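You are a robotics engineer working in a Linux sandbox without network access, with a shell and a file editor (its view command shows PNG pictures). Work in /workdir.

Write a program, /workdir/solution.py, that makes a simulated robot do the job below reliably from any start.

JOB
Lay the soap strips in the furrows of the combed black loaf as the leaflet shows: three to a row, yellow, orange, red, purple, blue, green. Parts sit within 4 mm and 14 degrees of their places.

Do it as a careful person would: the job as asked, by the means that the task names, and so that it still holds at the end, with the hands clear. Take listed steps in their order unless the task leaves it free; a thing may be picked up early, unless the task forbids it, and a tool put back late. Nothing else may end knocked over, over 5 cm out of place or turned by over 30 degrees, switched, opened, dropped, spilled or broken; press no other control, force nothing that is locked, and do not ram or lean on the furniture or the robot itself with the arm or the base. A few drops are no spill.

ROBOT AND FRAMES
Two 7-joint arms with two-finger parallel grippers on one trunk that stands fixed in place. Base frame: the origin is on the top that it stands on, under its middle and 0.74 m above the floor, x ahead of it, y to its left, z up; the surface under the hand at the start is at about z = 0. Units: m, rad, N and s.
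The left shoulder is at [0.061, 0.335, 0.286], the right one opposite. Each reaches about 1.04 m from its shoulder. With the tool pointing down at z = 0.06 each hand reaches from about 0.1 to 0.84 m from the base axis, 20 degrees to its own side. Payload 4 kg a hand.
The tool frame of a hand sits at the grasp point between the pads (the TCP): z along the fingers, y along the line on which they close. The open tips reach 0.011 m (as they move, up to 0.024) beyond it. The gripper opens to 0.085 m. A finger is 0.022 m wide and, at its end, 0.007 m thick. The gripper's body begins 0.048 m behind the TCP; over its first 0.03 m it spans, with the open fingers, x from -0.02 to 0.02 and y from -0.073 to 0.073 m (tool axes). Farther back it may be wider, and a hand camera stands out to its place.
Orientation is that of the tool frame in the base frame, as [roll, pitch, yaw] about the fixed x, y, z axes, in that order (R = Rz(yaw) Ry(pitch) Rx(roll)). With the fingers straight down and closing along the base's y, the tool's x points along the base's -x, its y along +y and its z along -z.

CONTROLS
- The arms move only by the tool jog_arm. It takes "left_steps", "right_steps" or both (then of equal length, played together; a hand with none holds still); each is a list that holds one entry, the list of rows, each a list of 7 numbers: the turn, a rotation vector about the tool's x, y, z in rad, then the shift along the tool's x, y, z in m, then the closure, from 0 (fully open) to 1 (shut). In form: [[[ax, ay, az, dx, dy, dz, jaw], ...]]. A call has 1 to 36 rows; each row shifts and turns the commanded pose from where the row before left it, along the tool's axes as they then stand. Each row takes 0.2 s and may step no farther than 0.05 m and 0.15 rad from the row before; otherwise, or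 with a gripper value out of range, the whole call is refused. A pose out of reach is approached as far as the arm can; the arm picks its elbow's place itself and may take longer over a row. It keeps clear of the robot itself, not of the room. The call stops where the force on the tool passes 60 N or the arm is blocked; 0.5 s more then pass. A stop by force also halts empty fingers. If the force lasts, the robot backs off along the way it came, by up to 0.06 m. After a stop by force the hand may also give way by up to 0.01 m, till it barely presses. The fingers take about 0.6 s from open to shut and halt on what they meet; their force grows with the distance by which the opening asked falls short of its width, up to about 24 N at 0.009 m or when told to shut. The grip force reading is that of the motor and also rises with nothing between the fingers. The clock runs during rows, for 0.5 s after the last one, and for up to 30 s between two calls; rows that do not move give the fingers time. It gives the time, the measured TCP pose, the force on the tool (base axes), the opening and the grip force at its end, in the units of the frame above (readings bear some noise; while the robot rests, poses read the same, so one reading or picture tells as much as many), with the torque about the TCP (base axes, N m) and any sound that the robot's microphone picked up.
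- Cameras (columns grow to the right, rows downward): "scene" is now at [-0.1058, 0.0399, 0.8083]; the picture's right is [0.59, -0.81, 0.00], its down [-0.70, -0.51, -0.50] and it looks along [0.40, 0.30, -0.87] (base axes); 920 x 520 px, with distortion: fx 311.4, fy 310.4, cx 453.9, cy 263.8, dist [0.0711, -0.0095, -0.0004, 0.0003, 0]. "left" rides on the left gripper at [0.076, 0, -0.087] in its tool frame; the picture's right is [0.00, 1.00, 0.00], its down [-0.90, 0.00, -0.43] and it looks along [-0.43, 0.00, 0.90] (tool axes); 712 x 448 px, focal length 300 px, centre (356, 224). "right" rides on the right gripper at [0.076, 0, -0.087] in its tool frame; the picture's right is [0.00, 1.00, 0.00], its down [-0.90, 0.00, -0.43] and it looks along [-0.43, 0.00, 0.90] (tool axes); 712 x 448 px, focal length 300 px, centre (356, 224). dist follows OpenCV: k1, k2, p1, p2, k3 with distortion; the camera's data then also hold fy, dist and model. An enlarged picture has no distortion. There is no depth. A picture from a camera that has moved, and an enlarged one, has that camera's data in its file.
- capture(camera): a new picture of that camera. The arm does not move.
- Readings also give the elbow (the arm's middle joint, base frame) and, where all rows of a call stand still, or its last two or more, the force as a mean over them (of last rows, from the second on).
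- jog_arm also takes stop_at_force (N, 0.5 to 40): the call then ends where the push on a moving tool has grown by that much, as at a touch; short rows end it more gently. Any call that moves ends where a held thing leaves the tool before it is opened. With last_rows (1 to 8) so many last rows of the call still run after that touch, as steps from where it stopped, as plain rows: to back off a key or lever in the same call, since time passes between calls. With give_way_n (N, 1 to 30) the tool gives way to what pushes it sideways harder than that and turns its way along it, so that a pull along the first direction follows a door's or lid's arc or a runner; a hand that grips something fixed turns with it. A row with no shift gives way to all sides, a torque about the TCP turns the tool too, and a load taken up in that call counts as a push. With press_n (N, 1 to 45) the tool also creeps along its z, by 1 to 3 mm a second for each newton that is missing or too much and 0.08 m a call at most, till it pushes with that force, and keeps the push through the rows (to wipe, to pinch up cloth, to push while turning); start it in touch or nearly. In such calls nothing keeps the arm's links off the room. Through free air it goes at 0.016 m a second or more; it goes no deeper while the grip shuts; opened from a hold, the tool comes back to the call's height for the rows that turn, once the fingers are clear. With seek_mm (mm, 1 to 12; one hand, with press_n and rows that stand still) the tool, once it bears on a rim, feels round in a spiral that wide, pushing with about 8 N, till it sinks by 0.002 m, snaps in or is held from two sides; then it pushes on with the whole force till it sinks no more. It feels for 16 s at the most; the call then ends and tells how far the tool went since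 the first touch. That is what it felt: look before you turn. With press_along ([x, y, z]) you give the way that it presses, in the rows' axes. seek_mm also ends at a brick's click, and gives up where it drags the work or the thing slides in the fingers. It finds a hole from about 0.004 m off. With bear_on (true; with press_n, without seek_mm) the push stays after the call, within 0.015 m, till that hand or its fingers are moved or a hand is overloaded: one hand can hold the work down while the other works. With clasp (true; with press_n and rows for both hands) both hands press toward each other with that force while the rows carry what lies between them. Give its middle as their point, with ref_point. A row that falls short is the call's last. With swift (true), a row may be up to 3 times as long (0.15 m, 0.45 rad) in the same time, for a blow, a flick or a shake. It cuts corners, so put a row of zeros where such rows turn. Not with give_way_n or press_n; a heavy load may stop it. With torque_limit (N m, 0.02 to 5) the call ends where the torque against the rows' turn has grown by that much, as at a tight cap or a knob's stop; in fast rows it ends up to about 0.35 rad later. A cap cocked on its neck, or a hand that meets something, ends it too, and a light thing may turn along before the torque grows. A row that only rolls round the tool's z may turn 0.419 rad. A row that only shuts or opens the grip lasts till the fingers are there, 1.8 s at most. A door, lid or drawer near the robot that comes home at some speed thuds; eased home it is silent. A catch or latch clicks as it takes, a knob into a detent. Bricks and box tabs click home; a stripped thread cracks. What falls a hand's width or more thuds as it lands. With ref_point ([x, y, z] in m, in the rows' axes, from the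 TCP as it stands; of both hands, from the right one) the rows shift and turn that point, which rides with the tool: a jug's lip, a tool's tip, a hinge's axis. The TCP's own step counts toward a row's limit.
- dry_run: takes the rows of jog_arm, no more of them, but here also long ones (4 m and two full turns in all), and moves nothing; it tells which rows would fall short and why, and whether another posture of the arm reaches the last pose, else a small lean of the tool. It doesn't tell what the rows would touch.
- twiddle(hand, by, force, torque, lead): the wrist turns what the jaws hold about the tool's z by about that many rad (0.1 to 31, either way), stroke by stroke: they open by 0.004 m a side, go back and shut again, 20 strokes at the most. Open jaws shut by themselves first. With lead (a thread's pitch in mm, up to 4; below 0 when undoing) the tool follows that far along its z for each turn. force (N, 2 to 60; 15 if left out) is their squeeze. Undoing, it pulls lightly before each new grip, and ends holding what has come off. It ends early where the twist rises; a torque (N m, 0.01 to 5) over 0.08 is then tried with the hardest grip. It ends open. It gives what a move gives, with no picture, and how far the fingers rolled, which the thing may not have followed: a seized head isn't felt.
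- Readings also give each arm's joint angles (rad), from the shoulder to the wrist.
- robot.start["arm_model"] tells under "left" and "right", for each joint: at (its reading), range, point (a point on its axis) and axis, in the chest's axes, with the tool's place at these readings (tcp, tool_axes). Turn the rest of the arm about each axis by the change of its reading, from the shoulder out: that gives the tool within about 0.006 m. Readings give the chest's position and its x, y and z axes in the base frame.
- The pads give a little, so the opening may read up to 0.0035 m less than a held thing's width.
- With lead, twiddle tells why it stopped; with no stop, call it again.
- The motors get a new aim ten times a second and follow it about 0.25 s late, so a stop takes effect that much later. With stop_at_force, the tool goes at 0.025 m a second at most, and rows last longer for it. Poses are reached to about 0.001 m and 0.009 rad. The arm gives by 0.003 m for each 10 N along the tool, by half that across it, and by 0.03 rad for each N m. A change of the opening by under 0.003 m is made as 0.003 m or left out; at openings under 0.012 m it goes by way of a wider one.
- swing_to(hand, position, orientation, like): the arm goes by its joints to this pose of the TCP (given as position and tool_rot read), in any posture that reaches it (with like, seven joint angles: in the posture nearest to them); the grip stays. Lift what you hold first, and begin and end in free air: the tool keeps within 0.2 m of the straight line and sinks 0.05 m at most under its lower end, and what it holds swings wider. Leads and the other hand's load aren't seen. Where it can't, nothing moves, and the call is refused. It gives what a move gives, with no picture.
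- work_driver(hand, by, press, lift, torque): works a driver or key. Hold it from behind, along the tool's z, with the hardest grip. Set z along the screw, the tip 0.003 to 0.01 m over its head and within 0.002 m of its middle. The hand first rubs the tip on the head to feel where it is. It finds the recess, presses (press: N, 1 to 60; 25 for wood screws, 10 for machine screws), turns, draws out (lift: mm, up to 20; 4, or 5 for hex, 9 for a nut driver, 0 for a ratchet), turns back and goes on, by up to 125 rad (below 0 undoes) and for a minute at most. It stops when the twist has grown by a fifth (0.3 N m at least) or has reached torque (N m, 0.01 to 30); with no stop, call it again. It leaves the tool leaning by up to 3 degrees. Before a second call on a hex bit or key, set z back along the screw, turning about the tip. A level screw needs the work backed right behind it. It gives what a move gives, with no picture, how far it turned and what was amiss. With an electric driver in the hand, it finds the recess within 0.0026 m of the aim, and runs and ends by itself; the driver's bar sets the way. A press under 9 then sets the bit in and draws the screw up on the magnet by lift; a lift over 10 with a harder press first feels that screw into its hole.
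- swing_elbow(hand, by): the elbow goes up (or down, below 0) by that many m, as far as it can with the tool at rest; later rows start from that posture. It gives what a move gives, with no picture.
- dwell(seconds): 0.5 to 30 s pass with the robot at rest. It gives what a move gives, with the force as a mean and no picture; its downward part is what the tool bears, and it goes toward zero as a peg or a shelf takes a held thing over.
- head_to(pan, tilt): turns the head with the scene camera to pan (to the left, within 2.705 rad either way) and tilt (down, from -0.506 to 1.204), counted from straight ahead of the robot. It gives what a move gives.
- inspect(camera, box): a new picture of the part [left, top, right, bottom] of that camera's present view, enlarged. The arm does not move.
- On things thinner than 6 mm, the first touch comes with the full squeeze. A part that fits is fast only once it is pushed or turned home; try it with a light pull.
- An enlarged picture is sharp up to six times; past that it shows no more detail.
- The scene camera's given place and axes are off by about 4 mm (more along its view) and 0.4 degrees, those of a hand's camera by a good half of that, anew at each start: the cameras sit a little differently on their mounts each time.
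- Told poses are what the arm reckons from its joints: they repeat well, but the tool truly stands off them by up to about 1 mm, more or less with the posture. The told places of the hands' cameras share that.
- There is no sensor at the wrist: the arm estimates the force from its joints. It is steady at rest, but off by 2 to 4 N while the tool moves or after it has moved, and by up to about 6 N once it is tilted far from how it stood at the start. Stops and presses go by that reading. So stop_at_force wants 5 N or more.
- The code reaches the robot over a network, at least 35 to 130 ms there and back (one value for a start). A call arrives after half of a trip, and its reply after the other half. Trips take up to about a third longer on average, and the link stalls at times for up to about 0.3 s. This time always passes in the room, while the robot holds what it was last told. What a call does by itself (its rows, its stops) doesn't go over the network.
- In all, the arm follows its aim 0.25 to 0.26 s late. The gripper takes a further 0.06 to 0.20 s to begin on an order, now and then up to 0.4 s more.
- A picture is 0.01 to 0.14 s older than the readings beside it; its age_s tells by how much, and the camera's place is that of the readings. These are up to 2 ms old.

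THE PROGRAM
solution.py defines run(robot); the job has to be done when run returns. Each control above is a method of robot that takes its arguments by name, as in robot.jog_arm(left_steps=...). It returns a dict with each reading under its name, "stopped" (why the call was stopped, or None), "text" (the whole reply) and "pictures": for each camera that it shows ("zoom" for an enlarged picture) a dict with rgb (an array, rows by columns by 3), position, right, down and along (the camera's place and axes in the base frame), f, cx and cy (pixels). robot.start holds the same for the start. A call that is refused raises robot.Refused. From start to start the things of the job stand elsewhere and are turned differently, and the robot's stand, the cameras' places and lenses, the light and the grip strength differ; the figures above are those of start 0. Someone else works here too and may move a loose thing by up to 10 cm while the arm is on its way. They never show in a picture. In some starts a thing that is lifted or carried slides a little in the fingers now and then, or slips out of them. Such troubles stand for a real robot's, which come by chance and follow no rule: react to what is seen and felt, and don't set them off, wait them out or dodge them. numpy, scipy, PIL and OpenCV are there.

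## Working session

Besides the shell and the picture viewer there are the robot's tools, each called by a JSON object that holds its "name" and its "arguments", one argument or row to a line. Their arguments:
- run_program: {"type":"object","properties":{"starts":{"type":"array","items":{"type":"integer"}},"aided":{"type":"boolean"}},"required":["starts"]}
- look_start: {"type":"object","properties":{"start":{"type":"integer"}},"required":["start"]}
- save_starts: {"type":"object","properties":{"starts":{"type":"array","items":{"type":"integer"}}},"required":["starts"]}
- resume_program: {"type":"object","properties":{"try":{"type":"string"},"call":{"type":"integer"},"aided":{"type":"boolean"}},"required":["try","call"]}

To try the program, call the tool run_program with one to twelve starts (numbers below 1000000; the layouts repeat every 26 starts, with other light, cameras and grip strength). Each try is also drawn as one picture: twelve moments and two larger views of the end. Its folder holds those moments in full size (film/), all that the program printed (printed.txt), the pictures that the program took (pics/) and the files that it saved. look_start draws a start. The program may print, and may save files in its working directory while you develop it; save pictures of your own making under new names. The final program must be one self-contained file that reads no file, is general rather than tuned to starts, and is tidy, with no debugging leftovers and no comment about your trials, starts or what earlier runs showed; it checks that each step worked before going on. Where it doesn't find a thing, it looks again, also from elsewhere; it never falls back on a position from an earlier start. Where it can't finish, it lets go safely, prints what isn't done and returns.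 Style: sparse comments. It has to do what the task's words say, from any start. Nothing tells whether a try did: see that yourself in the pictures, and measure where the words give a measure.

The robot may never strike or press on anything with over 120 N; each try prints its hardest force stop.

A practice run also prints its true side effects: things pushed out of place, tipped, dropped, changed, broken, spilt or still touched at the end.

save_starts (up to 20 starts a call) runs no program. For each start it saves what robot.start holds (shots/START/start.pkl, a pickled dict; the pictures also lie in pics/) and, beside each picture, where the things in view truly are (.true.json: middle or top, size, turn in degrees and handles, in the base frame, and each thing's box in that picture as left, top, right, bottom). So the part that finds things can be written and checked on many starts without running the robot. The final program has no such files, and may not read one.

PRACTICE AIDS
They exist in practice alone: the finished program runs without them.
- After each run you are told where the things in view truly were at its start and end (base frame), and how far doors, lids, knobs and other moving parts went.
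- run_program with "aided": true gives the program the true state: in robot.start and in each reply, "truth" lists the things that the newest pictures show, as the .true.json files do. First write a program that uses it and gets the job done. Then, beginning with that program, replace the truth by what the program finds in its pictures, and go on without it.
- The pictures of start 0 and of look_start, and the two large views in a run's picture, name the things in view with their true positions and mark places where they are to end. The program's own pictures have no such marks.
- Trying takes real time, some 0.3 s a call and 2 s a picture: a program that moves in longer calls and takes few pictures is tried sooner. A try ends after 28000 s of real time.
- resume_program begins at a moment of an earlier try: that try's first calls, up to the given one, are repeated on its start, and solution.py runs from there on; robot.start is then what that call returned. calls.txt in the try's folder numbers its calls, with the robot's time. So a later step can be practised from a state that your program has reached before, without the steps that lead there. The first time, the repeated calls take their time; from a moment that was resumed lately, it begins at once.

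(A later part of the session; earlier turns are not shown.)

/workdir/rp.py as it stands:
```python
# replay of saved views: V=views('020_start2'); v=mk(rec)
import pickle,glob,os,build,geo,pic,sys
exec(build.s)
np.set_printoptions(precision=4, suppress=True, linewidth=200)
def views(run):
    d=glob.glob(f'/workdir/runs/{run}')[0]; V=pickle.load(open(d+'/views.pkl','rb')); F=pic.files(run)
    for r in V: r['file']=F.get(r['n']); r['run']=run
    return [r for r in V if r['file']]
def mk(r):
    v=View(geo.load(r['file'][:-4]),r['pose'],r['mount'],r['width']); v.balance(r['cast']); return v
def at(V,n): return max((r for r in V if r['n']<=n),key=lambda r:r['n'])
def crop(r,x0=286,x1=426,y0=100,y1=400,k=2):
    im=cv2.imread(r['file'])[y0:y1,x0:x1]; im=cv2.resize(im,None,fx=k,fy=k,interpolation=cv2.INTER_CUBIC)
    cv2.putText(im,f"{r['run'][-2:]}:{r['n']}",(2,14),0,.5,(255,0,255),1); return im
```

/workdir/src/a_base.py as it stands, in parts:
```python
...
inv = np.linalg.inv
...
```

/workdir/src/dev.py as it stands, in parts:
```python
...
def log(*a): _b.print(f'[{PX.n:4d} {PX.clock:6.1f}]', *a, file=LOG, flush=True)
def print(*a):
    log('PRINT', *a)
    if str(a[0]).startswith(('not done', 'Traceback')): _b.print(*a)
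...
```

```bash
cd /workdir && cat > lg.sh <<'E'
#!/bin/bash
# lg.sh run_start from to [width] [keep-ends]
X="TROUBLE\|PRINT\|park\|recover\|ends"; [ -n "$5" ] && X="TROUBLE\|PRINT\|park\|recover"
cut -c1-${4:-140} /workdir/runs/$1/log.txt | awk -v a=$2 -v b=$3 '{n=substr($0,2,4)+0} n>=a&&n<=b' | grep -v "$X"
E
chmod +x lg.sh; ./lg.sh 026_start11 20 80 | head -32; grep -m1 known runs/026_start11/log.txt; echo; grep -B8 "tilt 30" runs/026_start13/log.txt | cut -c1-150; grep -B4 -A2 "shove" runs/026_start1[25]/log.txt | cut -c1-130; grep -B5 "judge.*[ -]3\. \]" runs/026_start16/log.txt | cut -c1-130
```

```text
[  20   24.9]   mould [0.3888 0.0813] -0.15 mount [ 0.0007 -0.0015  0.003   0.0011 -0.0002 -0.0017] cast [1.0626 1.0261 0.9116] views 6
[  20   24.9] survey
[  26   35.7]   known 18 seen 0.64 True yellow(0.213,0.265,-180) yellow(0.091,-0.014,79) orange(0.126,0.214,68) red(0.230,0.156,176) blue(0.
[  26   35.7] drag yellow(0.213,0.265,-180)
[  26   35.7] rake yellow(0.213,0.265,-180)
[  26   35.7] pick purple(0.262,0.058,160)
[  28   55.0]   -> None 
[  28   55.0] drag yellow(0.213,0.265,-180)
[  28   55.0] rake yellow(0.213,0.265,-180)
[  28   55.0] pick orange(0.485,-0.100,99)
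[  35   85.1]   -> <right direct=False gap=9 w=0.0128 at=-0.052 p=51 r=0> held [ 0.013 -0.   ] q [-0.435  0.932 -0.276  1.696 -0.714  1.04  
[  40  108.3] set_down right
[  47  117.4] look_at yellow(0.213,0.265,-180) right
[  50  122.0] drag green(0.228,0.290,179)
[  50  122.0] rake green(0.228,0.290,179)
[  50  122.0] look_at green(0.228,0.290,179) left
[  60  155.4] drag yellow(0.214,0.284,176)
[  60  155.4] rake yellow(0.214,0.284,176)
[  60  155.4] look_at yellow(0.214,0.284,176) left
[  66  175.8] drag green(0.228,0.295,177)
[  66  175.8] rake green(0.228,0.295,177)
[  66  175.8] look_at green(0.228,0.295,177) left
[  72  196.6] drag yellow(0.214,0.284,176)
[  72  196.6] rake yellow(0.214,0.284,176)
[  72  196.6] look_at yellow(0.214,0.284,176) left
[  78  216.5] drag green(0.228,0.296,177)
[  78  216.5] rake green(0.228,0.296,177)
[  78  216.5] look_at green(0.228,0.296,177) left
[  26   35.7]   known 18 seen 0.64 True yellow(0.213,0.265,-180) yellow(0.091,-0.014,79) orange(0.126,0.214,68) red(0.230,0.156,176) blue(0.238,0.215,15) green(0.134,0.091,5) green(0.254,-0.224,23) purple(0.262,0.058,160) orange(0.485,-0.100,99) purple(0.300,0.375,15) green(0.228,0.290,179) purple(0.168,0.340,24) blue(0.263,-0.062,37) orange(0.262,-0.142,178) red(0.148,-0.061,79) red(0.387,-0.164,173) blue(0.595,-0.177,10) yellow(0.365,0.306,168)

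[ 479  631.7]   judge (3, 2) True true [-0.3 -0.6] z 0.099 yaw 90.0 tilt 0
[ 479  631.7] pick blue(0.492,0.013,172)
[ 486  640.0]     ends [-1.8 -0.2]
[ 487  641.8]   -> <left direct=True gap=17 w=0.0128 at=0.012 p=0 r=0> held [0.011  0.0012] q [ 0.747  0.693  0.173  1.492 -0.129  0.97  -0.387]
[ 487  641.8] lay <left direct=True gap=17 w=0.0128 at=0.012 p=0 r=0> (4, 0)
[ 490  646.1]     ends [0.2 1. ]
[ 492  648.1]     ends [-0.   0.6]
[ 497  653.2]     ends [1.6 0. ]
[ 497  653.2]   judge (4, 0) True true [-3.3 -0.8] z 0.1 yaw -90.0 tilt 30
runs/026_start12/log.txt-[ 145  243.1] lay <left direct=True gap=12 w=0.0127 at=0.000 p=0 r=0> (0, 2)
runs/026_start12/log.txt-[ 148  248.6]     ends [1.4 1. ]
runs/026_start12/log.txt-[ 150  251.0]     ends [1.2 nan]
runs/026_start12/log.txt-[ 156  257.2]     ends [3.2 nan]
runs/026_start12/log.txt:[ 156  257.2] shove left ndarray ndarray
runs/026_start12/log.txt-[ 163  267.7]     ends [0.8 nan]
runs/026_start12/log.txt-[ 163  267.7]   judge (0, 2) True true [0.9 0.2] z 0.099 yaw 90.0 tilt 0
--
runs/026_start15/log.txt-[  56   95.6] lay <left direct=True gap=10 w=0.0128 at=0.012 p=0 r=0> (0, 0)
runs/026_start15/log.txt-[  59  100.4]     ends [0.6 1.4]
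runs/026_start15/log.txt-[  61  102.7]     ends [-0.   1.4]
runs/026_start15/log.txt-[  64  105.4]     ends [3.4 2.4]
runs/026_start15/log.txt:[  64  105.4] shove left ndarray ndarray
runs/026_start15/log.txt-[  71  115.6]     ends [1.  0.8]
runs/026_start15/log.txt-[  71  115.6]   judge (0, 0) True true [ 1.1 -1.8] z 0.099 yaw 90.0 tilt 0
[ 554  761.0]   -> <left direct=True gap=30 w=0.0128 at=0.000 p=0 r=0> held [ 0.0005 -0.0003] q [-0.572  0.428  0.583  2.082 -0.35
[ 554  761.0] lay <left direct=True gap=30 w=0.0128 at=0.000 p=0 r=0> (4, 2)
[ 557  765.6]     ends [-0.2  1.6]
[ 559  767.4]     ends [0.8 1.8]
[ 565  773.2]     ends [-1.2 -1.8]
[ 565  773.2]   judge (4, 2) True true [1.2 3. ] z 0.099 yaw 90.0 tilt 0
```

```bash
cd /workdir && cat > t.py <<'E'
from rp import *
ims=[]
V=views('026_start13')
for n in (486,490,492,497,530):
    r=at(V,n); im=crop(r,276,436,80,400,2); ims.append(im)
    print(r['n'],r['width'],(inv(r['mould'])@r['pose'])[:3,3],None if r['held'] is None else r['held'][:3,3],[(t['centre'],t['yaw'],t['tilt']) for t in r['truth'] if t['name'].startswith('blue')], r['mould'][:2,3])
cv2.imwrite('v/a.png',np.hstack(ims))
for r in V:
    if r['n']>497: print(r['n'],[(t['centre'][0],t['tilt']) for t in r['truth'] if t['name'].startswith('blue') and abs(t['centre'][1]-.182)<.01 and t['centre'][2]>.05],end=' ')
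E
python t.py; ./lg.sh 026_start8 380 470 | head -50
```

```text
486 0.0128 [ 0.0906 -0.268   0.031 ] [0.012  0.     0.0307] [([0.251, 0.401, 0.007], 14.0, 0), ([0.12, -0.035, 0.007], -124.0, 0), ([0.492, 0.012, 0.007], -9.0, 0)] [0.3901 0.2811]
490 0.0128 [-0.079  -0.0879  0.1445] [0.011  0.0012 0.031 ] [([0.251, 0.401, 0.007], 14.0, 0), ([0.12, -0.035, 0.007], -124.0, 0), ([0.311, 0.182, 0.122], -90.0, 1)] [0.3901 0.2811]
492 0.0128 [-0.021  -0.0869  0.1329] [0.011  0.0012 0.031 ] [([0.251, 0.401, 0.007], 14.0, 0), ([0.12, -0.035, 0.007], -124.0, 0), ([0.368, 0.183, 0.109], -90.0, 1)] [0.3901 0.2811]
497 0.0156 [-0.023  -0.0702  0.217 ] None [([0.251, 0.401, 0.007], 14.0, 0), ([0.12, -0.035, 0.007], -124.0, 0), ([0.364, 0.182, 0.1], -90.0, 30)] [0.3901 0.2811]
529 0.0156 [-0.0232  0.0274  0.2165] None [([0.251, 0.401, 0.007], 14.0, 0), ([0.366, 0.279, 0.099], -90.0, 0), ([0.364, 0.182, 0.1], -90.0, 30)] [0.3901 0.2811]
500 [(0.364, 30)] 511 [(0.364, 30)] 514 [(0.364, 30)] 518 [(0.364, 30)] 522 [(0.364, 30)] 524 [(0.364, 30)] 529 [(0.364, 30)] 535 [(0.364, 30)] 547 [(0.364, 30)] 552 [(0.364, 30)] 556 [(0.364, 30)] 560 [(0.364, 30)] 562 [(0.364, 30)] 566 [(0.364, 30)] 572 [(0.364, 30)] 583 [(0.364, 30)] 588 [(0.364, 30)] 592 [(0.364, 30)] 596 [(0.364, 30)] 598 [(0.365, 61)] 601 [(0.367, 69)] 604 [(0.367, 69)] 616 [(0.367, 69)] 619 [(0.367, 69)] 623 [(0.367, 69)] 627 [(0.367, 69)] 629 [(0.367, 69)] 632 [(0.367, 69)] 638 [(0.367, 69)] 645 [(0.367, 69)] 648 [(0.367, 69)] 659 [(0.367, 69)] 665 [(0.367, 69)] 666 [(0.367, 69)] 670 [(0.367, 69)] 674 [(0.367, 69)] 676 [(0.367, 69)] 682 [(0.367, 69)] 685 [(0.367, 69)] 688 [(0.367, 69)] [ 382  551.5]   -> <right direct=True gap=24 w=0.0127 at=0.000 p=0 r=0> held [-0.0011 -0.0005] q [ 0.962  0.365 -0.063  2.119  0.03   0.66  
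[ 382  551.5] lay <right direct=True gap=24 w=0.0127 at=0.000 p=0 r=0> (2, 2)
[ 386  559.6]    STOP stopped in row 7 (right hand): the held thing left the tool; the commanded pose is now the measured one
[ 389  562.6] tidy_loaf
[ 395  568.3]   ASTRAY red None
[ 395  568.3] survey
[ 414  596.7] forget orange(-0.093,-0.287,85)
[ 429  627.5]   known 9 seen 0.86 False green(0.222,0.261,-178) blue(0.222,0.210,12) blue(0.391,-0.236,1) purple(0.176,0.388,13) green(0.409
[ 429  627.5] survey
[ 429  627.5]   known 9 seen 0.86 False green(0.222,0.261,-178) blue(0.222,0.210,12) blue(0.391,-0.236,1) purple(0.176,0.388,13) green(0.409
[ 429  627.5] tidy_loaf
[ 435  633.2]   ASTRAY red (array([0.0074, 0.1   , 0.0933]), np.float64(91.0), 'true [ 0.9 -1.1] z 0.099 yaw -90.0 tilt 64')
[ 439  637.1]   POSTURE False False true [ 0.9 -1.1] z 0.099 yaw -90.0 tilt 64
[ 439  637.1] BUG dy_loaf()
[ 442  639.3] survey
[ 442  639.3]   known 9 seen 0.88 False green(0.222,0.261,-178) blue(0.222,0.210,12) blue(0.391,-0.236,1) purple(0.176,0.388,13) green(0.409
[ 442  639.3] tidy_loaf
[ 448  645.6]   ASTRAY red (array([0.0074, 0.0998, 0.0928]), np.float64(90.0), 'true [ 0.9 -0.8] z 0.099 yaw -90.0 tilt 64')
[ 452  649.6]   POSTURE False True true [ 0.9 -0.8] z 0.099 yaw -90.0 tilt 64
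[ 452  649.6] BUG dy_loaf()
[ 455  651.7] survey
[ 455  651.7]   known 9 seen 0.88 False green(0.222,0.261,-178) blue(0.222,0.210,12) blue(0.391,-0.236,1) purple(0.176,0.388,13) green(0.409
[ 455  651.7] tidy_loaf
[ 461  658.0]   ASTRAY red (array([0.0073, 0.0997, 0.0936]), np.float64(91.0), 'true [ 1.  -0.7] z 0.099 yaw -90.0 tilt 64')
[ 465  661.9]   POSTURE False True true [ 0.9 -0.7] z 0.099 yaw -90.0 tilt 64
[ 465  661.9] BUG dy_loaf()
[ 468  664.2] survey
[ 468  664.2]   known 9 seen 0.88 False green(0.222,0.261,-178) blue(0.222,0.210,12) blue(0.391,-0.236,1) purple(0.176,0.388,13) green(0.409
[ 468  664.2] tidy_loaf
```

View /workdir/v/a.png

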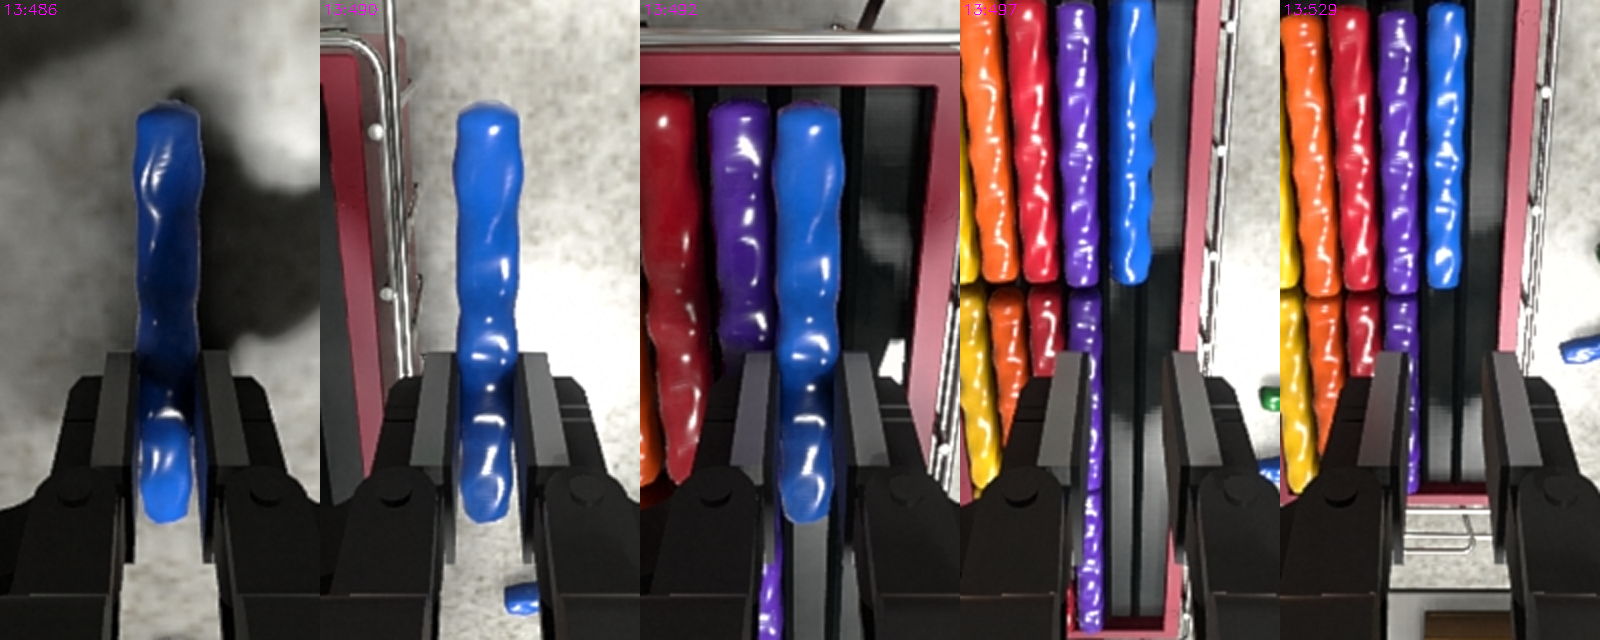

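```bash
cd /workdir && wc -l src/*.py && cat src/a_base.py
```

```text
  226 src/a_base.py
  331 src/b_vision.py
  189 src/c_arm.py
  887 src/d_job.py
  108 src/dev.py
   47 src/x_hand.py
   42 src/x_probe.py
   65 src/x_roll.py
    1 src/x_short.py
 1896 total
"""Lay 18 soap strips in the furrows of the combed loaf, three to a row, in rainbow order."""
import itertools
from contextlib import suppress
from types import SimpleNamespace

import cv2
import numpy as np
from scipy.ndimage import gaussian_filter, map_coordinates, maximum_filter1d, median_filter
from scipy.optimize import least_squares
from scipy.spatial.transform import Rotation

# Hue ranges in degrees, listed from the far furrow to the near one.
COLOURS = {'yellow': (38, 90), 'orange': (4, 28), 'red': (-25, 4),
           'purple': (238, 290), 'blue': (195, 238), 'green': (100, 170)}

LENGTH, WIDTH, HEIGHT = 0.095, 0.013, 0.0147
RIM_Z, FLOOR_Z = 0.0996, 0.0916
RIM_OUTER, RIM_INNER = (0.0518, 0.1538), (0.0445, 0.148)
FURROWS = (0.0365, 0.0222, 0.0074, -0.0074, -0.0222, -0.0365)
SEATS = (-0.098, 0.0, 0.098)

SPAN, TIP = 0.0853, 0.0244   # widest opening; how far the tips reach past the TCP
OPEN, LOOSE = 0.026, 0.016   # openings to take and to let go of a strip
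NARROW = 0.019               # opening to take one off the loaf
GRIP_Z = 0.0063              # height of the tips above a strip's underside
MARGIN = 0.004
deg = np.radians
inv = np.linalg.inv


class Trouble(Exception):
    """A step did not go as planned."""


# ---------------------------------------------------------------- geometry

def frame(x=0.0, y=0.0, z=0.0, yaw=0.0, pitch=0.0, roll=0.0):
    x, y, z, yaw, pitch, roll = np.broadcast_arrays(x, y, z, yaw, pitch, roll)
    T = np.tile(np.eye(4), (x.size, 1, 1))
    angles = np.stack([roll, pitch, yaw], -1).reshape(-1, 3)
    T[:, :3, :3] = Rotation.from_euler('xyz', angles).as_matrix()
    T[:, :3, 3] = np.stack([x, y, z], -1).reshape(-1, 3)
    return T.reshape(x.shape + (4, 4))


DOWN = np.diag([-1.0, 1.0, -1.0, 1.0])
FLIP = np.diag([-1.0, -1.0, 1.0, 1.0])


def grid(*axes):
    return [a.ravel() for a in np.meshgrid(*axes, indexing='ij')]


def apply(T, points):
    return np.asarray(points) @ T[..., :3, :3].swapaxes(-1, -2) + T[..., None, :3, 3]


def shifted(T, by):
    T = T.copy()
    T[..., :3, 3] += by
    return T


def raised(T, by):
    return shifted(T, [0, 0, by])


def heading(T):
    return np.arctan2(T[..., 1, 0], T[..., 0, 0])


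def half_turn(angle):
    return (angle + np.pi / 2) % np.pi - np.pi / 2


def apart(A, B):
    """Distance and angle between two strip poses; a strip's ends are alike."""
    return np.linalg.norm(A[:2, 3] - B[:2, 3]), abs(half_turn(heading(A) - heading(B)))


def turns(R):
    return Rotation.from_matrix(R).as_rotvec()


def line(A, B):
    turn, shift = turns(A[:3, :3].T @ B[:3, :3]), B[:3, 3] - A[:3, 3]
    count = 2 + int(max(np.linalg.norm(shift) / 0.003, np.linalg.norm(turn) / 0.012))
    t = np.linspace(0, 1, count)[:, None]
    T = shifted(np.tile(A, (count, 1, 1)), t * shift)
    T[:, :3, :3] = A[:3, :3] @ Rotation.from_rotvec(t * turn).as_matrix()
    return T


def thinned(path, step, turn):
    """Poses of a dense path, about step metres or turn radians apart."""
    shift = np.linalg.norm(np.diff(path[:, :3, 3], axis=0), axis=1)
    angle = np.linalg.norm(turns(path[:-1, :3, :3].swapaxes(1, 2) @ path[1:, :3, :3]), axis=1)
    effort = np.r_[0, np.cumsum(np.maximum(shift / step, angle / turn) + 1e-9)]
    marks = np.linspace(0, effort[-1], 1 + int(np.ceil(effort[-1])))
    return np.unique(np.searchsorted(effort, marks).clip(0, len(path) - 1))


class Solid:
    """A box in some frame, with its surface blown up by a radius."""

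    def __init__(self, T, x0, x1, y0, y1, z0, z1, radius=0.0):
        low, high = np.sort([[x0, y0, z0], [x1, y1, z1]], axis=0)
        T = T @ frame(*(low + high) / 2)
        self.R, self.centre = T[:3, :3].astype(np.float32), T[:3, 3].astype(np.float32)
        self.half, self.radius = ((high - low) / 2).astype(np.float32), radius
        self.extent = np.abs(self.R) @ self.half + radius

    def distance(self, points):
        over = np.abs((points - self.centre) @ self.R) - self.half
        out = np.maximum(over, 0)
        return np.sqrt(np.einsum('...i,...i', out, out)) - self.radius - 0.01 * ~out.any(-1)

    def blocks(self, eye, rays, pad):
        """Whether the stretches from eye to eye + ray pass through it."""
        start, rays = (eye - self.centre) @ self.R, rays @ self.R + 1e-12
        middle, half = -start / rays, (self.half + self.radius + pad) / np.abs(rays)
        return (middle - half).max(-1).clip(0) < np.minimum((middle + half).min(-1), 1)


def capsule(a, b, radius):
    along = b - a
    T = frame(*a, np.arctan2(along[1], along[0]), -np.arctan2(along[2], np.hypot(*along[:2])))
    return Solid(T, 0, np.linalg.norm(along), 0, 0, 0, 0, radius)


def clearance(points, radii, solids, cap=0.03):
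    """Least distance of each set of balls (sets, balls, 3) from the solids."""
    points = points.astype(np.float32)
    reach = np.broadcast_to(radii, points.shape[1]).astype(np.float32)
    low, high = (points - reach[:, None]).min(1) - cap, (points + reach[:, None]).max(1) + cap
    least = np.full(len(points), cap)
    for s in solids:
        near = ((low < s.centre + s.extent) & (high > s.centre - s.extent)).all(1) & (least > 0)
        if near.any():
            least[near] = np.minimum(least[near], (s.distance(points[near]) - reach).min(1))
    return least


def mould_solids(T):
    return [Solid(T, -0.058, 0.058, -0.159, 0.159, 0, 0.1, 0.002),
            Solid(T, -0.056, 0.056, -0.183, 0.183, 0.072, 0.083, 0.004),
            Solid(T, -0.033, 0.033, 0.16, 0.184, 0.09, 0.113, 0.003),
            Solid(T, -0.033, 0.033, -0.16, -0.184, 0.09, 0.113, 0.003)]


def loaf_solids(T):
    """The loaf's ridges and the rim round them, closer than mould_solids has them."""
    return [Solid(T, -0.058, 0.058, -0.159, 0.159, 0, FLOOR_Z + 0.004)] + mould_solids(T)[2:] + [
        Solid(T, *box, 0, RIM_Z) for s in (-1, 1) for box in (
            (s * RIM_INNER[0], s * 0.058, -0.159, 0.159), (-0.058, 0.058, s * RIM_INNER[1], s * 0.159))]


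def bench_solids(T):
    """Leaflets, racks, trays and walls, in the frame of the mould's place on the bench."""
    solids = [Solid(T, *box) for box in (
        (0.135, 0.345, -0.22, 0.22, 0.066, 0.081), (0.142, 0.345, 0.205, 0.22, 0, 0.07),
        (0.142, 0.345, -0.205, -0.22, 0, 0.07), (-0.06, 0.06, -0.361, -0.41, 0, 0.016),
        (-0.078, 0.078, -0.373, -0.41, 0, 0.057), (-0.11, 0.11, -0.405, -0.52, 0, 0.058),
        (-0.17, -0.14, -0.42, -0.51, 0, 0.013), (-0.2, 0.15, -0.52, -1.2, 0, 0.085),
        (-0.215, -0.01, 0.355, 0.71, 0, 0.06), (-0.36, -0.25, 0.36, 0.75, 0, 0.07),
        (-1, 1, -1.17, -2, 0, 2), (0.34, 1, -2, 2, 0, 2))]
    for x, y, z in ((0.1445, 0, 0.08), (0.0275, 0.56, 0), (0.1445, -0.665, 0)):
        solids.append(Solid(T @ frame(x, y, z, pitch=deg(36)), 0, 0.005, -0.21, 0.21, 0, 0.33))
        solids.append(Solid(T @ frame(x, y, z), 0.1, 0.25, -0.21, 0.21, 0, 0.13))
    return solids


def strip_solid(T):
    return Solid(T, -LENGTH / 2, LENGTH / 2, -WIDTH / 2, WIDTH / 2, 0, HEIGHT)


def rectangle(half, z):
    return np.stack(grid((-half[0], half[0]), (-half[1], half[1]), z), 1)


MAST = [Solid(frame(), 0, 0, 0, 0, 0, 0.01, 0.05),
        Solid(frame(), -0.06, 0.065, -0.03, 0.03, 0.04, 0.12),
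        Solid(frame(-0.02, pitch=-0.16), 0, 0, 0, 0, 0.1, 0.8, 0.03)]
SPINE = np.c_[np.linspace(-0.041, 0.041, 12), np.zeros(12), np.full(12, HEIGHT / 2)]
SHAPE = np.array([(sx * x, sy * y, z) for sx in (-1, 1) for sy in (-1, 1) for x, y, z in (
    (0.0473, 0.0045, 0), (0.045, 0.0058, 0), (0.0475, 0.0045, 0.009), (0.045, 0.0064, 0.003),
    (0.045, 0.0064, 0.009), (0.0468, 0.003, 0.0125), (0.044, 0.0048, 0.0128), (0.043, 0.0018, HEIGHT))])


def tip_reach(opening):
    return TIP - 0.057 + np.sqrt(0.057 ** 2 - max(opening / 2 - 0.006, 0) ** 2)


def finger_sections(opening):
    """Cross-sections of one finger, from its tip back: half x, inner y, outer y, z."""
    w, tip = opening / 2, tip_reach(opening)
    return np.array([(0.009, w, w + 0.0076, tip), (0.011, w, w + 0.015, tip - 0.005),
                     (0.011, w, w + 0.017, tip - 0.034), (0.0195, w + 0.002, w + 0.029, tip - 0.045),
                     (0.0195, w / 2 + 0.004, 0.053 + 0.5 * w, tip / 2 - 0.058),
                     (0.0195, 0.007, 0.063 + 0.24 * w, -0.07), (0.0195, 0.007, 0.05, -0.09)])


def box_surface(x0, x1, y0, y1, z0, z1):
    axes = [np.linspace(a, b, 2 + int(abs(b - a) / 0.012)) for a, b in ((x0, x1), (y0, y1), (z0, z1))]
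    P = np.stack(grid(*axes), 1)
    return P[((P == P.min(0)) | (P == P.max(0))).any(1)]


CAMERA = frame(0.076, 0, -0.087, pitch=-0.444) @ frame(yaw=np.pi / 2)


def hand_balls(opening):
    """The hand and wrist as balls in the tool frame."""
    points, sections = [], finger_sections(opening)
    for a, b in zip(sections, sections[1:]):
        for x, inner, outer, z in np.linspace(a, b, 1 + int(np.ceil((a[3] - b[3]) / 0.009)), endpoint=False):
            points += [(sx * x, sy * y, z) for sx in (-1, 1) for sy in (-1, 1)
                       for y in np.linspace(inner, outer, 2 + int((outer - inner) / 0.02))]
            points += [(0, sy * outer, z) for sy in (-1, 1)]
    points = np.vstack([points, apply(CAMERA, box_surface(-0.022, 0.022, -0.021, 0.021, -0.025, 0))])
    balls = [(0, 0, z, 0.04 if z > -0.14 else 0.046) for z in np.arange(-0.112, -0.3, -0.02)]
    balls += [(0, 0, -0.31, 0.062)] + [(0.07, y, -0.152, 0.018) for y in (-0.03, -0.01, 0.01, 0.03)]
    balls += [(-0.045, y, z, 0.017) for y in (-0.005, 0.005) for z in (-0.1, -0.11)]
    balls = np.vstack([np.c_[points, np.zeros(len(points))], balls])
    return balls[:, :3], balls[:, 3]
```

```bash
cd /workdir && cat src/b_vision.py
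```

```text
# ---------------------------------------------------------------- pictures

def correction(mount):
    return frame(*mount[:3], *mount[3:6])


def camera_pose(picture):
    T = frame(*picture['position'])
    T[:3, :3] = Rotation.from_matrix(np.array([picture[k] for k in ('right', 'down', 'along')]).T).as_matrix()
    return T


class View:
    """A picture with its camera. A hand camera's told place is corrected by mount."""

    def __init__(self, picture, tool=np.eye(4), mount=np.zeros(6), opening=None):
        self.rgb = np.asarray(picture['rgb']).astype(np.float32)
        self.height, self.width = self.rgb.shape[:2]
        self.focal = np.array([picture['f'], picture.get('fy', picture['f'])])
        self.middle = np.array([picture['cx'], picture['cy']]) - 0.5
        self.dist = picture.get('dist')
        self.tool, self.on_tool = tool, inv(tool) @ camera_pose(picture)
        self.remount(mount)
        self.hand = np.zeros((self.height, self.width), np.uint8)
        if opening is not None:
            self.draw_hand(opening)

    def remount(self, mount):
        self.T = self.tool @ CAMERA @ correction(mount) @ inv(CAMERA) @ self.on_tool
        self.eye = self.T[:3, 3]

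    def project(self, points):
        local = (points - self.eye) @ self.T[:3, :3]
        flat = local[..., :2] / np.maximum(local[..., 2:], 1e-3)
        if self.dist is not None:
            r2 = (flat ** 2).sum(-1, keepdims=True).clip(0, 4)
            flat = flat * (1 + self.dist[0] * r2 + self.dist[1] * r2 ** 2 + self.dist[4] * r2 ** 3)
        return flat * self.focal + self.middle

    def on_plane(self, pixels, z):
        flat = (pixels - self.middle) / self.focal
        rays = np.concatenate([flat, np.ones_like(flat[..., :1])], -1) @ self.T[:3, :3].T
        return self.eye + rays * (self.eye[2] - z) / np.maximum(-rays[..., 2:], 0.02)

    def sample(self, image, pose, xs, ys, z):
        """An image's values over a grid in a frame, one row for each x."""
        x, y = np.meshgrid(xs, ys, indexing='ij')
        pixels = self.project(apply(pose, np.stack([x, y, np.full_like(x, z)], -1)))
        return map_coordinates(image.astype(np.float32), pixels[..., ::-1].transpose(2, 0, 1), order=1)

    def silhouette(self, points, grow=0):
        mask = np.zeros_like(self.hand)
        corners = np.round(self.project(points).clip(-3000, 3000)).astype(np.int32)
        cv2.fillConvexPoly(mask, cv2.convexHull(corners), 1)
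        return cv2.dilate(mask, np.ones((2 * grow + 1,) * 2, np.uint8)) > 0

    def draw_hand(self, opening):
        sections = finger_sections(opening)[:-1]
        for a, b, side in zip([*sections[:-1]] * 2, [*sections[1:]] * 2, np.repeat((-1, 1), 5)):
            corners = [(sx * s[0], side * y, s[3]) for s in (a, b) for sx in (-1, 1) for y in s[1:3]]
            self.hand |= self.silhouette(apply(self.tool, corners), 4)
        self.hand |= self.silhouette(apply(self.tool, rectangle((0.02, 0.07), (-0.05, -0.08))), 4)

    def shows(self, points, solids=(), border=6):
        u, v = np.round(self.project(points).clip(-1, 5000)).astype(int).T
        inside = (u >= border) & (u < self.width - border) & (v >= border) & (v < self.height - border)
        inside[inside] = self.hand[v[inside], u[inside]] == 0
        for s in solids:
            inside &= ~s.blocks(self.eye, points - self.eye, 0.001)
        return inside

    def hidden(self, solids, z):
        """Pixels where the plane at height z is covered by the hand or a solid."""
        u, v = np.meshgrid(np.arange(0.5, self.width, 2), np.arange(0.5, self.height, 2))
        rays = (self.on_plane(np.stack([u, v], -1), z) - self.eye).astype(np.float32)
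        mask = np.linalg.norm(rays, axis=-1) > 0.75
        for s in solids:
            mask[~mask] = s.blocks(self.eye, rays[~mask], 0.003)
        mask = cv2.resize(mask.astype(np.uint8), (self.width, self.height), interpolation=cv2.INTER_NEAREST)
        mask[[0, -1]] = mask[:, [0, -1]] = 1
        return (mask | self.hand) > 0

    def cast(self):
        """The colour of grey things in this picture."""
        pixels = self.rgb[::4, ::4].reshape(-1, 3)
        top, low = pixels.max(1), pixels.min(1)
        grey = pixels[(top > 70) & (top < 235) & (top - low < 0.3 * top)]
        return np.median(grey / grey.mean(1, keepdims=True), 0) if len(grey) > 200 else np.ones(3)

    def balance(self, cast):
        hsv = cv2.cvtColor((self.rgb / cast).astype(np.float32), cv2.COLOR_RGB2HSV)
        self.hue, self.value = (hsv[..., 0] + 40) % 360 - 40, hsv[..., 2]
        self.saturation = np.minimum(hsv[..., 1], cv2.cvtColor(self.rgb, cv2.COLOR_RGB2HSV)[..., 1] + 0.03)

    def mask(self, colour=None):
        low, high = COLOURS.get(colour, (-40, 320))
        mask = (self.hue > low - 5) & (self.hue < high + 5) & (self.saturation > 0.27)
        mask &= self.saturation * self.value > 14
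        return cv2.medianBlur(mask.astype(np.uint8), 3) > 0


def spot_mould(view, centre, reach, yaws):
    """Best match of a crimson ring round something that is not bare bench: score, pose."""
    step = 0.002
    xs, ys = (np.arange(c - r - 0.17, c + r + 0.17, step) for c, r in zip(centre, reach))
    points = np.stack([*np.meshgrid(xs, ys, indexing='ij'), np.full((len(xs), len(ys)), RIM_Z)], -1)
    u, v = view.project(points).astype(np.float32).transpose(2, 0, 1)
    top = cv2.remap(view.rgb / view.cast().astype(np.float32), u, v, cv2.INTER_LINEAR) + 4
    r, g, b = top.transpose(2, 0, 1)
    known = top.max(2) > 4.5
    crimson = (np.clip(((r - g) / r - 0.25) / 0.25, 0, 1) * (b > 0.9 * g)).astype(np.float32)
    filling = (known & (crimson < 0.3) & ((top.max(2) < 90) | (top.min(2) < 0.6 * top.max(2)))).astype(np.float32)
    x, y = np.meshgrid(*[np.arange(-85, 86) * step] * 2, indexing='ij')
    best = (-np.inf, None)
    for yaw in yaws:
        a, c = np.abs(x * np.cos(yaw) + y * np.sin(yaw)), np.abs(y * np.cos(yaw) - x * np.sin(yaw))
        beyond = np.maximum(a - RIM_OUTER[0], c - RIM_OUTER[1])
        ring, inside, outside = (m / m.sum() for m in (
            (beyond < 0) & (beyond > -0.007), beyond < -0.012, (beyond > 0.001) & (beyond < 0.006)))
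        score = cv2.filter2D(crimson, -1, ring - inside - 0.5 * outside) + cv2.filter2D(filling, -1, inside)
        score = score[85:-85, 85:-85]
        i, j = np.unravel_index(score.argmax(), score.shape)
        if score[i, j] > best[0]:
            best = (score[i, j], frame(xs[i + 85], ys[j + 85], yaw=yaw))
    return best


def rim_samples():
    points, normals = [], []
    for (a, b), outward in ((RIM_OUTER, 1), (RIM_INNER, -1)):
        for s in (-1, 1):
            points += [(s * a, y, RIM_Z) for y in np.linspace(-0.14, 0.14, 60)]
            points += [(x, s * b, RIM_Z) for x in np.linspace(-0.038, 0.038, 30)]
            normals += [(s * outward, 0, 0)] * 60 + [(0, s * outward, 0)] * 30
    return np.array(points), np.array(normals, float)


RIM_POINTS, RIM_NORMALS = rim_samples()


def rim_edges(view, mould, window):
    """Look for the rim's edges where they stand free against what lies below."""
    points, normals = apply(mould, RIM_POINTS), RIM_NORMALS @ mould[:3, :3].T
    sight = view.eye - points
    which = np.flatnonzero(view.shows(points, border=10) & ((sight * normals).sum(1) < 0)
                           & (np.linalg.norm(sight, axis=1) < 2.2 * sight[:, 2]))
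    points, normals = points[which], normals[which]
    pixels = view.project(points)
    along = view.project(points + 0.001 * np.cross([0, 0, 1], normals)) - pixels
    across = along[:, ::-1] * [1, -1] / np.linalg.norm(along, axis=1, keepdims=True)
    span = ((view.project(points + window * normals) - pixels) * across).sum(1, keepdims=True)
    across, span = across * np.sign(span), np.maximum(np.abs(span), 2.5)
    trial = pixels[:, None] + (span * np.linspace(-1, 1, 81))[..., None] * across[:, None]
    redness = cv2.GaussianBlur(view.rgb[..., 0] - view.rgb[..., 1], (0, 0), 0.7)
    inner, outer = (map_coordinates(redness, (trial + k * across[:, None])[..., ::-1].transpose(2, 0, 1), order=1)
                    for k in (-1, 1))
    drop = inner - outer
    at = drop.argmax(1)
    found = (drop.max(1, initial=0) > 12) & (at > 0) & (at < 80)
    return SimpleNamespace(points=RIM_POINTS[which][found], pixels=trial[np.arange(len(at)), at][found],
                           across=across[found], expected=len(which))


def fit_rim(views, mould, mount=None, windows=(0.005, 0.002)):
    """Refine the mould's pose, and the camera's mount if given, on the rim's edges.

    Returns the pose, the mount, how many edge points should show, and the share of them that agree.
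    """
    x = np.zeros(3) if mount is None else np.r_[0, 0, 0, mount]
    spread = np.array([0.01, 0.01, 0.03] + [0.003] * 3 + [0.004] * 3)[:len(x)]

    def placed(x):
        for view in views if mount is not None else ():
            view.remount(x[3:])
        return mould @ frame(x[0], x[1], yaw=x[2])

    def misses(x):
        pose = placed(x)
        return np.concatenate([((v.project(apply(pose, e.points)) - e.pixels) * e.across).sum(1)
                               for v, e in zip(views, edges)] + [x / spread])

    for window in windows:
        pose = placed(x)
        edges = [rim_edges(view, pose, window) for view in views]
        x = least_squares(misses, x, loss='cauchy', f_scale=0.6, x_scale=1e-3).x
    expected = sum(e.expected for e in edges)
    agree = (np.abs(misses(x)[:-len(x)]) < 1.3).sum() / max(expected, 1)
    return placed(x), x[3:], expected, agree


class Outline:
    """The extremes of a mask in many directions; those that touch hidden pixels are only bounds."""

    def __init__(self, view, mask, hidden, pose):
        self.view, self.mask, self.hidden = view, mask, hidden
        edge = np.vstack(cv2.findContours(mask.astype(np.uint8), cv2.RETR_EXTERNAL, cv2.CHAIN_APPROX_NONE)[0])[:, 0]
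        cut = cv2.dilate(hidden.astype(np.uint8), np.ones((5, 5), np.uint8))[edge[:, 1], edge[:, 0]] > 0
        ends = view.project(apply(pose, SPINE[[0, -1]]))
        angles = np.arctan2(*(ends[1] - ends[0])[::-1]) + deg(
            np.add.outer((0, 180), (-12, 0, 12, 30, 55, 75, 84, 90, 96, 105, 125, 150)).ravel())
        self.ways = np.stack([np.cos(angles), np.sin(angles)])
        extent = edge @ self.ways
        self.bound = extent[cut].max(0, initial=-np.inf) > extent.max(0) - 1
        self.extent = extent.max(0) + 0.5
        self.scale = np.linalg.norm(pose[:3, 3] - view.eye) / view.focal[0]

    def misses(self, pose, grow):
        over = ((self.view.project(apply(pose, SHAPE)) @ self.ways).max(0) + grow - self.extent) * self.scale
        return np.where(self.bound, np.minimum(over, 0), over)


def fit_strip(outlines, start):
    """Fit a strip to its outlines: level at the given height from one, freely from several."""
    prior = np.array([0.0006, 0.003, 0.003, 0.003, 0.003, 0.0003])[:4 if len(outlines) == 1 else 6]

    def placed(x):
        _, along, across, yaw, z, pitch = np.r_[x, 0, 0][:6]
        return start @ frame(along, across, z, yaw, pitch)

    def misses(x):
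        return np.concatenate([o.misses(placed(x), x[0]) for o in outlines] + [x * prior])

    fit = least_squares(misses, 0 * prior, loss='soft_l1', f_scale=0.001,
                        x_scale=(1, 1e-3, 1e-3, 0.02, 1e-3, 0.02)[:len(prior)])
    pose, first = placed(fit.x), outlines[0]
    model = first.view.silhouette(apply(pose, SHAPE))
    shown = (model & ~first.hidden).sum()
    error = np.sqrt((fit.fun[:-len(prior)] ** 2).sum() / max(sum((~o.bound).sum() for o in outlines), 1))
    return SimpleNamespace(pose=pose, error=error, scale=first.scale, ends=(~first.bound[[1, 13]]).sum(),
                           shown=shown / max(model.sum(), 1), filled=(model & first.mask).sum() / max(shown, 1))


def strip_ends(view, colour, pose):
    """How far a strip's two ends stand off along its axis, the +x end first; nan where none shows."""
    chroma, pixels = view.mask(colour) * view.saturation * view.value, view.project(apply(pose, SHAPE))
    axis = np.diff(view.project(apply(pose, SPINE[[0, -1]])), axis=0)[0]
    steps, offsets = np.arange(-0.018, 0.02, 0.0002), []
    for sign in (1, -1):
        x, _, z = SHAPE[np.argmax(sign * pixels @ axis)]
        # the colour fades a millimetre short of the rounded end
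        band = view.sample(chroma, pose, x + sign * (steps - 0.001), np.linspace(-0.0055, 0.0055, 15), z)
        profile = np.percentile(band, 80, axis=1)
        inside = profile > np.maximum(0.55 * maximum_filter1d(profile, 21, origin=10), 4)
        offsets.append(sign * min(steps[:-1][inside[:-1] & ~inside[1:]], key=abs, default=np.nan))
    return np.array(offsets)


def slide(view, colour, pose):
    """How far a strip lies along its axis from this pose; nan if its ends do not tell."""
    ends = strip_ends(view, colour, pose)
    if abs(ends[0] - ends[1]) < 0.003:
        return ends.mean()
    return 0.0 if (abs(ends) < 0.002).any() else np.nan


def covers(view, colour, pose):
    return view.sample(view.mask(colour), pose, np.linspace(-0.04, 0.04, 41), np.linspace(-0.004, 0.004, 9), 0.011).mean() > 0.55


def posture(view, colour, pose):
    """Which way up a strip lies, from an enlarged picture taken from above.

    Its top is lumpy and its underside flat. So on its side it shows one wavy and one straight
    edge, and its upper face is dappled only when it is upright.
    """
    xs, ys = np.arange(-0.04, 0.04, 0.00025), np.arange(-0.01, 0.01, 0.0001)
    inside = view.sample(view.mask(colour), pose, xs, ys, HEIGHT / 2) > 0.5
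    edges = [median_filter(ys[way.argmax(1)], 9) for way in (inside, inside[:, ::-1])]
    waves = np.array([np.abs(e - np.polyval(np.polyfit(xs, e, 1), xs)).mean() for e in edges]) + 1e-6
    face = np.log(30 + view.sample(view.rgb.sum(2), pose, xs, np.arange(-0.004, 0.004, 0.00025), 0.013))
    dapple = np.percentile(np.abs(gaussian_filter(face, (3, 8)) - gaussian_filter(face, 8)), 75)
    lopsided = waves.max() / waves.min()
    return SimpleNamespace(upright=lopsided < 2 and dapple > 0.015, on_side=lopsided > 2.8,
                           top=np.sign(waves[1] - waves[0] + 1e-9) * pose[:3, 1])


def blobs(view, colour, mask):
    joined = cv2.morphologyEx(mask.astype(np.uint8), cv2.MORPH_CLOSE, np.ones((3, 3), np.uint8))
    _, labels, stats, _ = cv2.connectedComponentsWithStats(joined)
    low, high = COLOURS[colour]
    for label in np.flatnonzero(stats[1:, cv2.CC_STAT_AREA] > 40) + 1:
        blob = (labels == label) & mask
        if low < np.median(view.hue[blob]) <= high:
            yield blob


def footprint(view, blob, z):
    """Rough pose, length and width of what a blob shows, if that lies at height z."""
    flat = view.on_plane(np.argwhere(blob)[:, ::-1].astype(float), z + HEIGHT / 2)[:, :2]
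    middle, sides, angle = cv2.minAreaRect(flat.astype(np.float32) * 1000)
    yaw = deg(angle if sides[0] > sides[1] else angle + 90)
    return frame(middle[0] / 1000, middle[1] / 1000, z, yaw), max(sides) / 1000, min(sides) / 1000


def find_strips(view, hidden, tumbled=()):
    """Strips on the bench. Those of the tumbled colours may lean on something, and so fit less well."""
    found, coloured = [], view.mask()
    for colour in COLOURS:
        mask = view.mask(colour)
        covered = hidden | (cv2.morphologyEx((coloured & ~mask).astype(np.uint8), cv2.MORPH_OPEN, np.ones((5, 5))) > 0)
        for blob in blobs(view, colour, mask & ~hidden):
            rough, length, width = footprint(view, blob, 0)
            if not (0.028 < length < 0.135 and 0.006 < width < 0.045):
                continue
            fit = fit_strip([Outline(view, blob, covered, rough)], rough)
            if fit.error < (0.0025 if colour in tumbled else 0.0012) + 1.2 * fit.scale and fit.filled > 0.5 and fit.ends:
                fit.colour, fit.whole = colour, fit.ends == 2 and fit.shown > 0.85
                found.append(fit)
    return found


def find_astray(views, colour, mould, seats):
    """The pose of a strip that lies on the loaf or its rim, apart from those in the given seats."""
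    outlines, rough = [], None
    for view in views:
        hidden = view.hand > 0
        for seat in seats:
            hidden |= view.silhouette(apply(seat, SHAPE), 2)
        if colour == 'red':
            hidden |= ~view.silhouette(apply(mould, rectangle(np.subtract(RIM_INNER, 0.003), (RIM_Z, RIM_Z))))
        mask = view.mask(colour) & ~hidden & view.silhouette(apply(mould, rectangle((0.09, 0.19), (0.09, 0.12))))
        loaf = view.silhouette(apply(mould, rectangle(RIM_OUTER, (RIM_Z, 0.115))))
        mask = cv2.morphologyEx(mask.astype(np.uint8), cv2.MORPH_OPEN, np.ones((4, 4))) > 0
        blob = max(blobs(view, colour, mask), key=lambda blob: (blob & loaf).sum(), default=mask & False)
        if not (blob & loaf).any() or footprint(view, blob, RIM_Z)[1] < 0.028:
            return None
        rough = footprint(view, blob, FLOOR_Z + 0.004)[0] if rough is None else rough
        outlines.append(Outline(view, blob, hidden, rough))
    fit = fit_strip(outlines, rough)
    return fit.pose if fit.pose[2, 3] > 0.07 and fit.error < 0.004 else None
```

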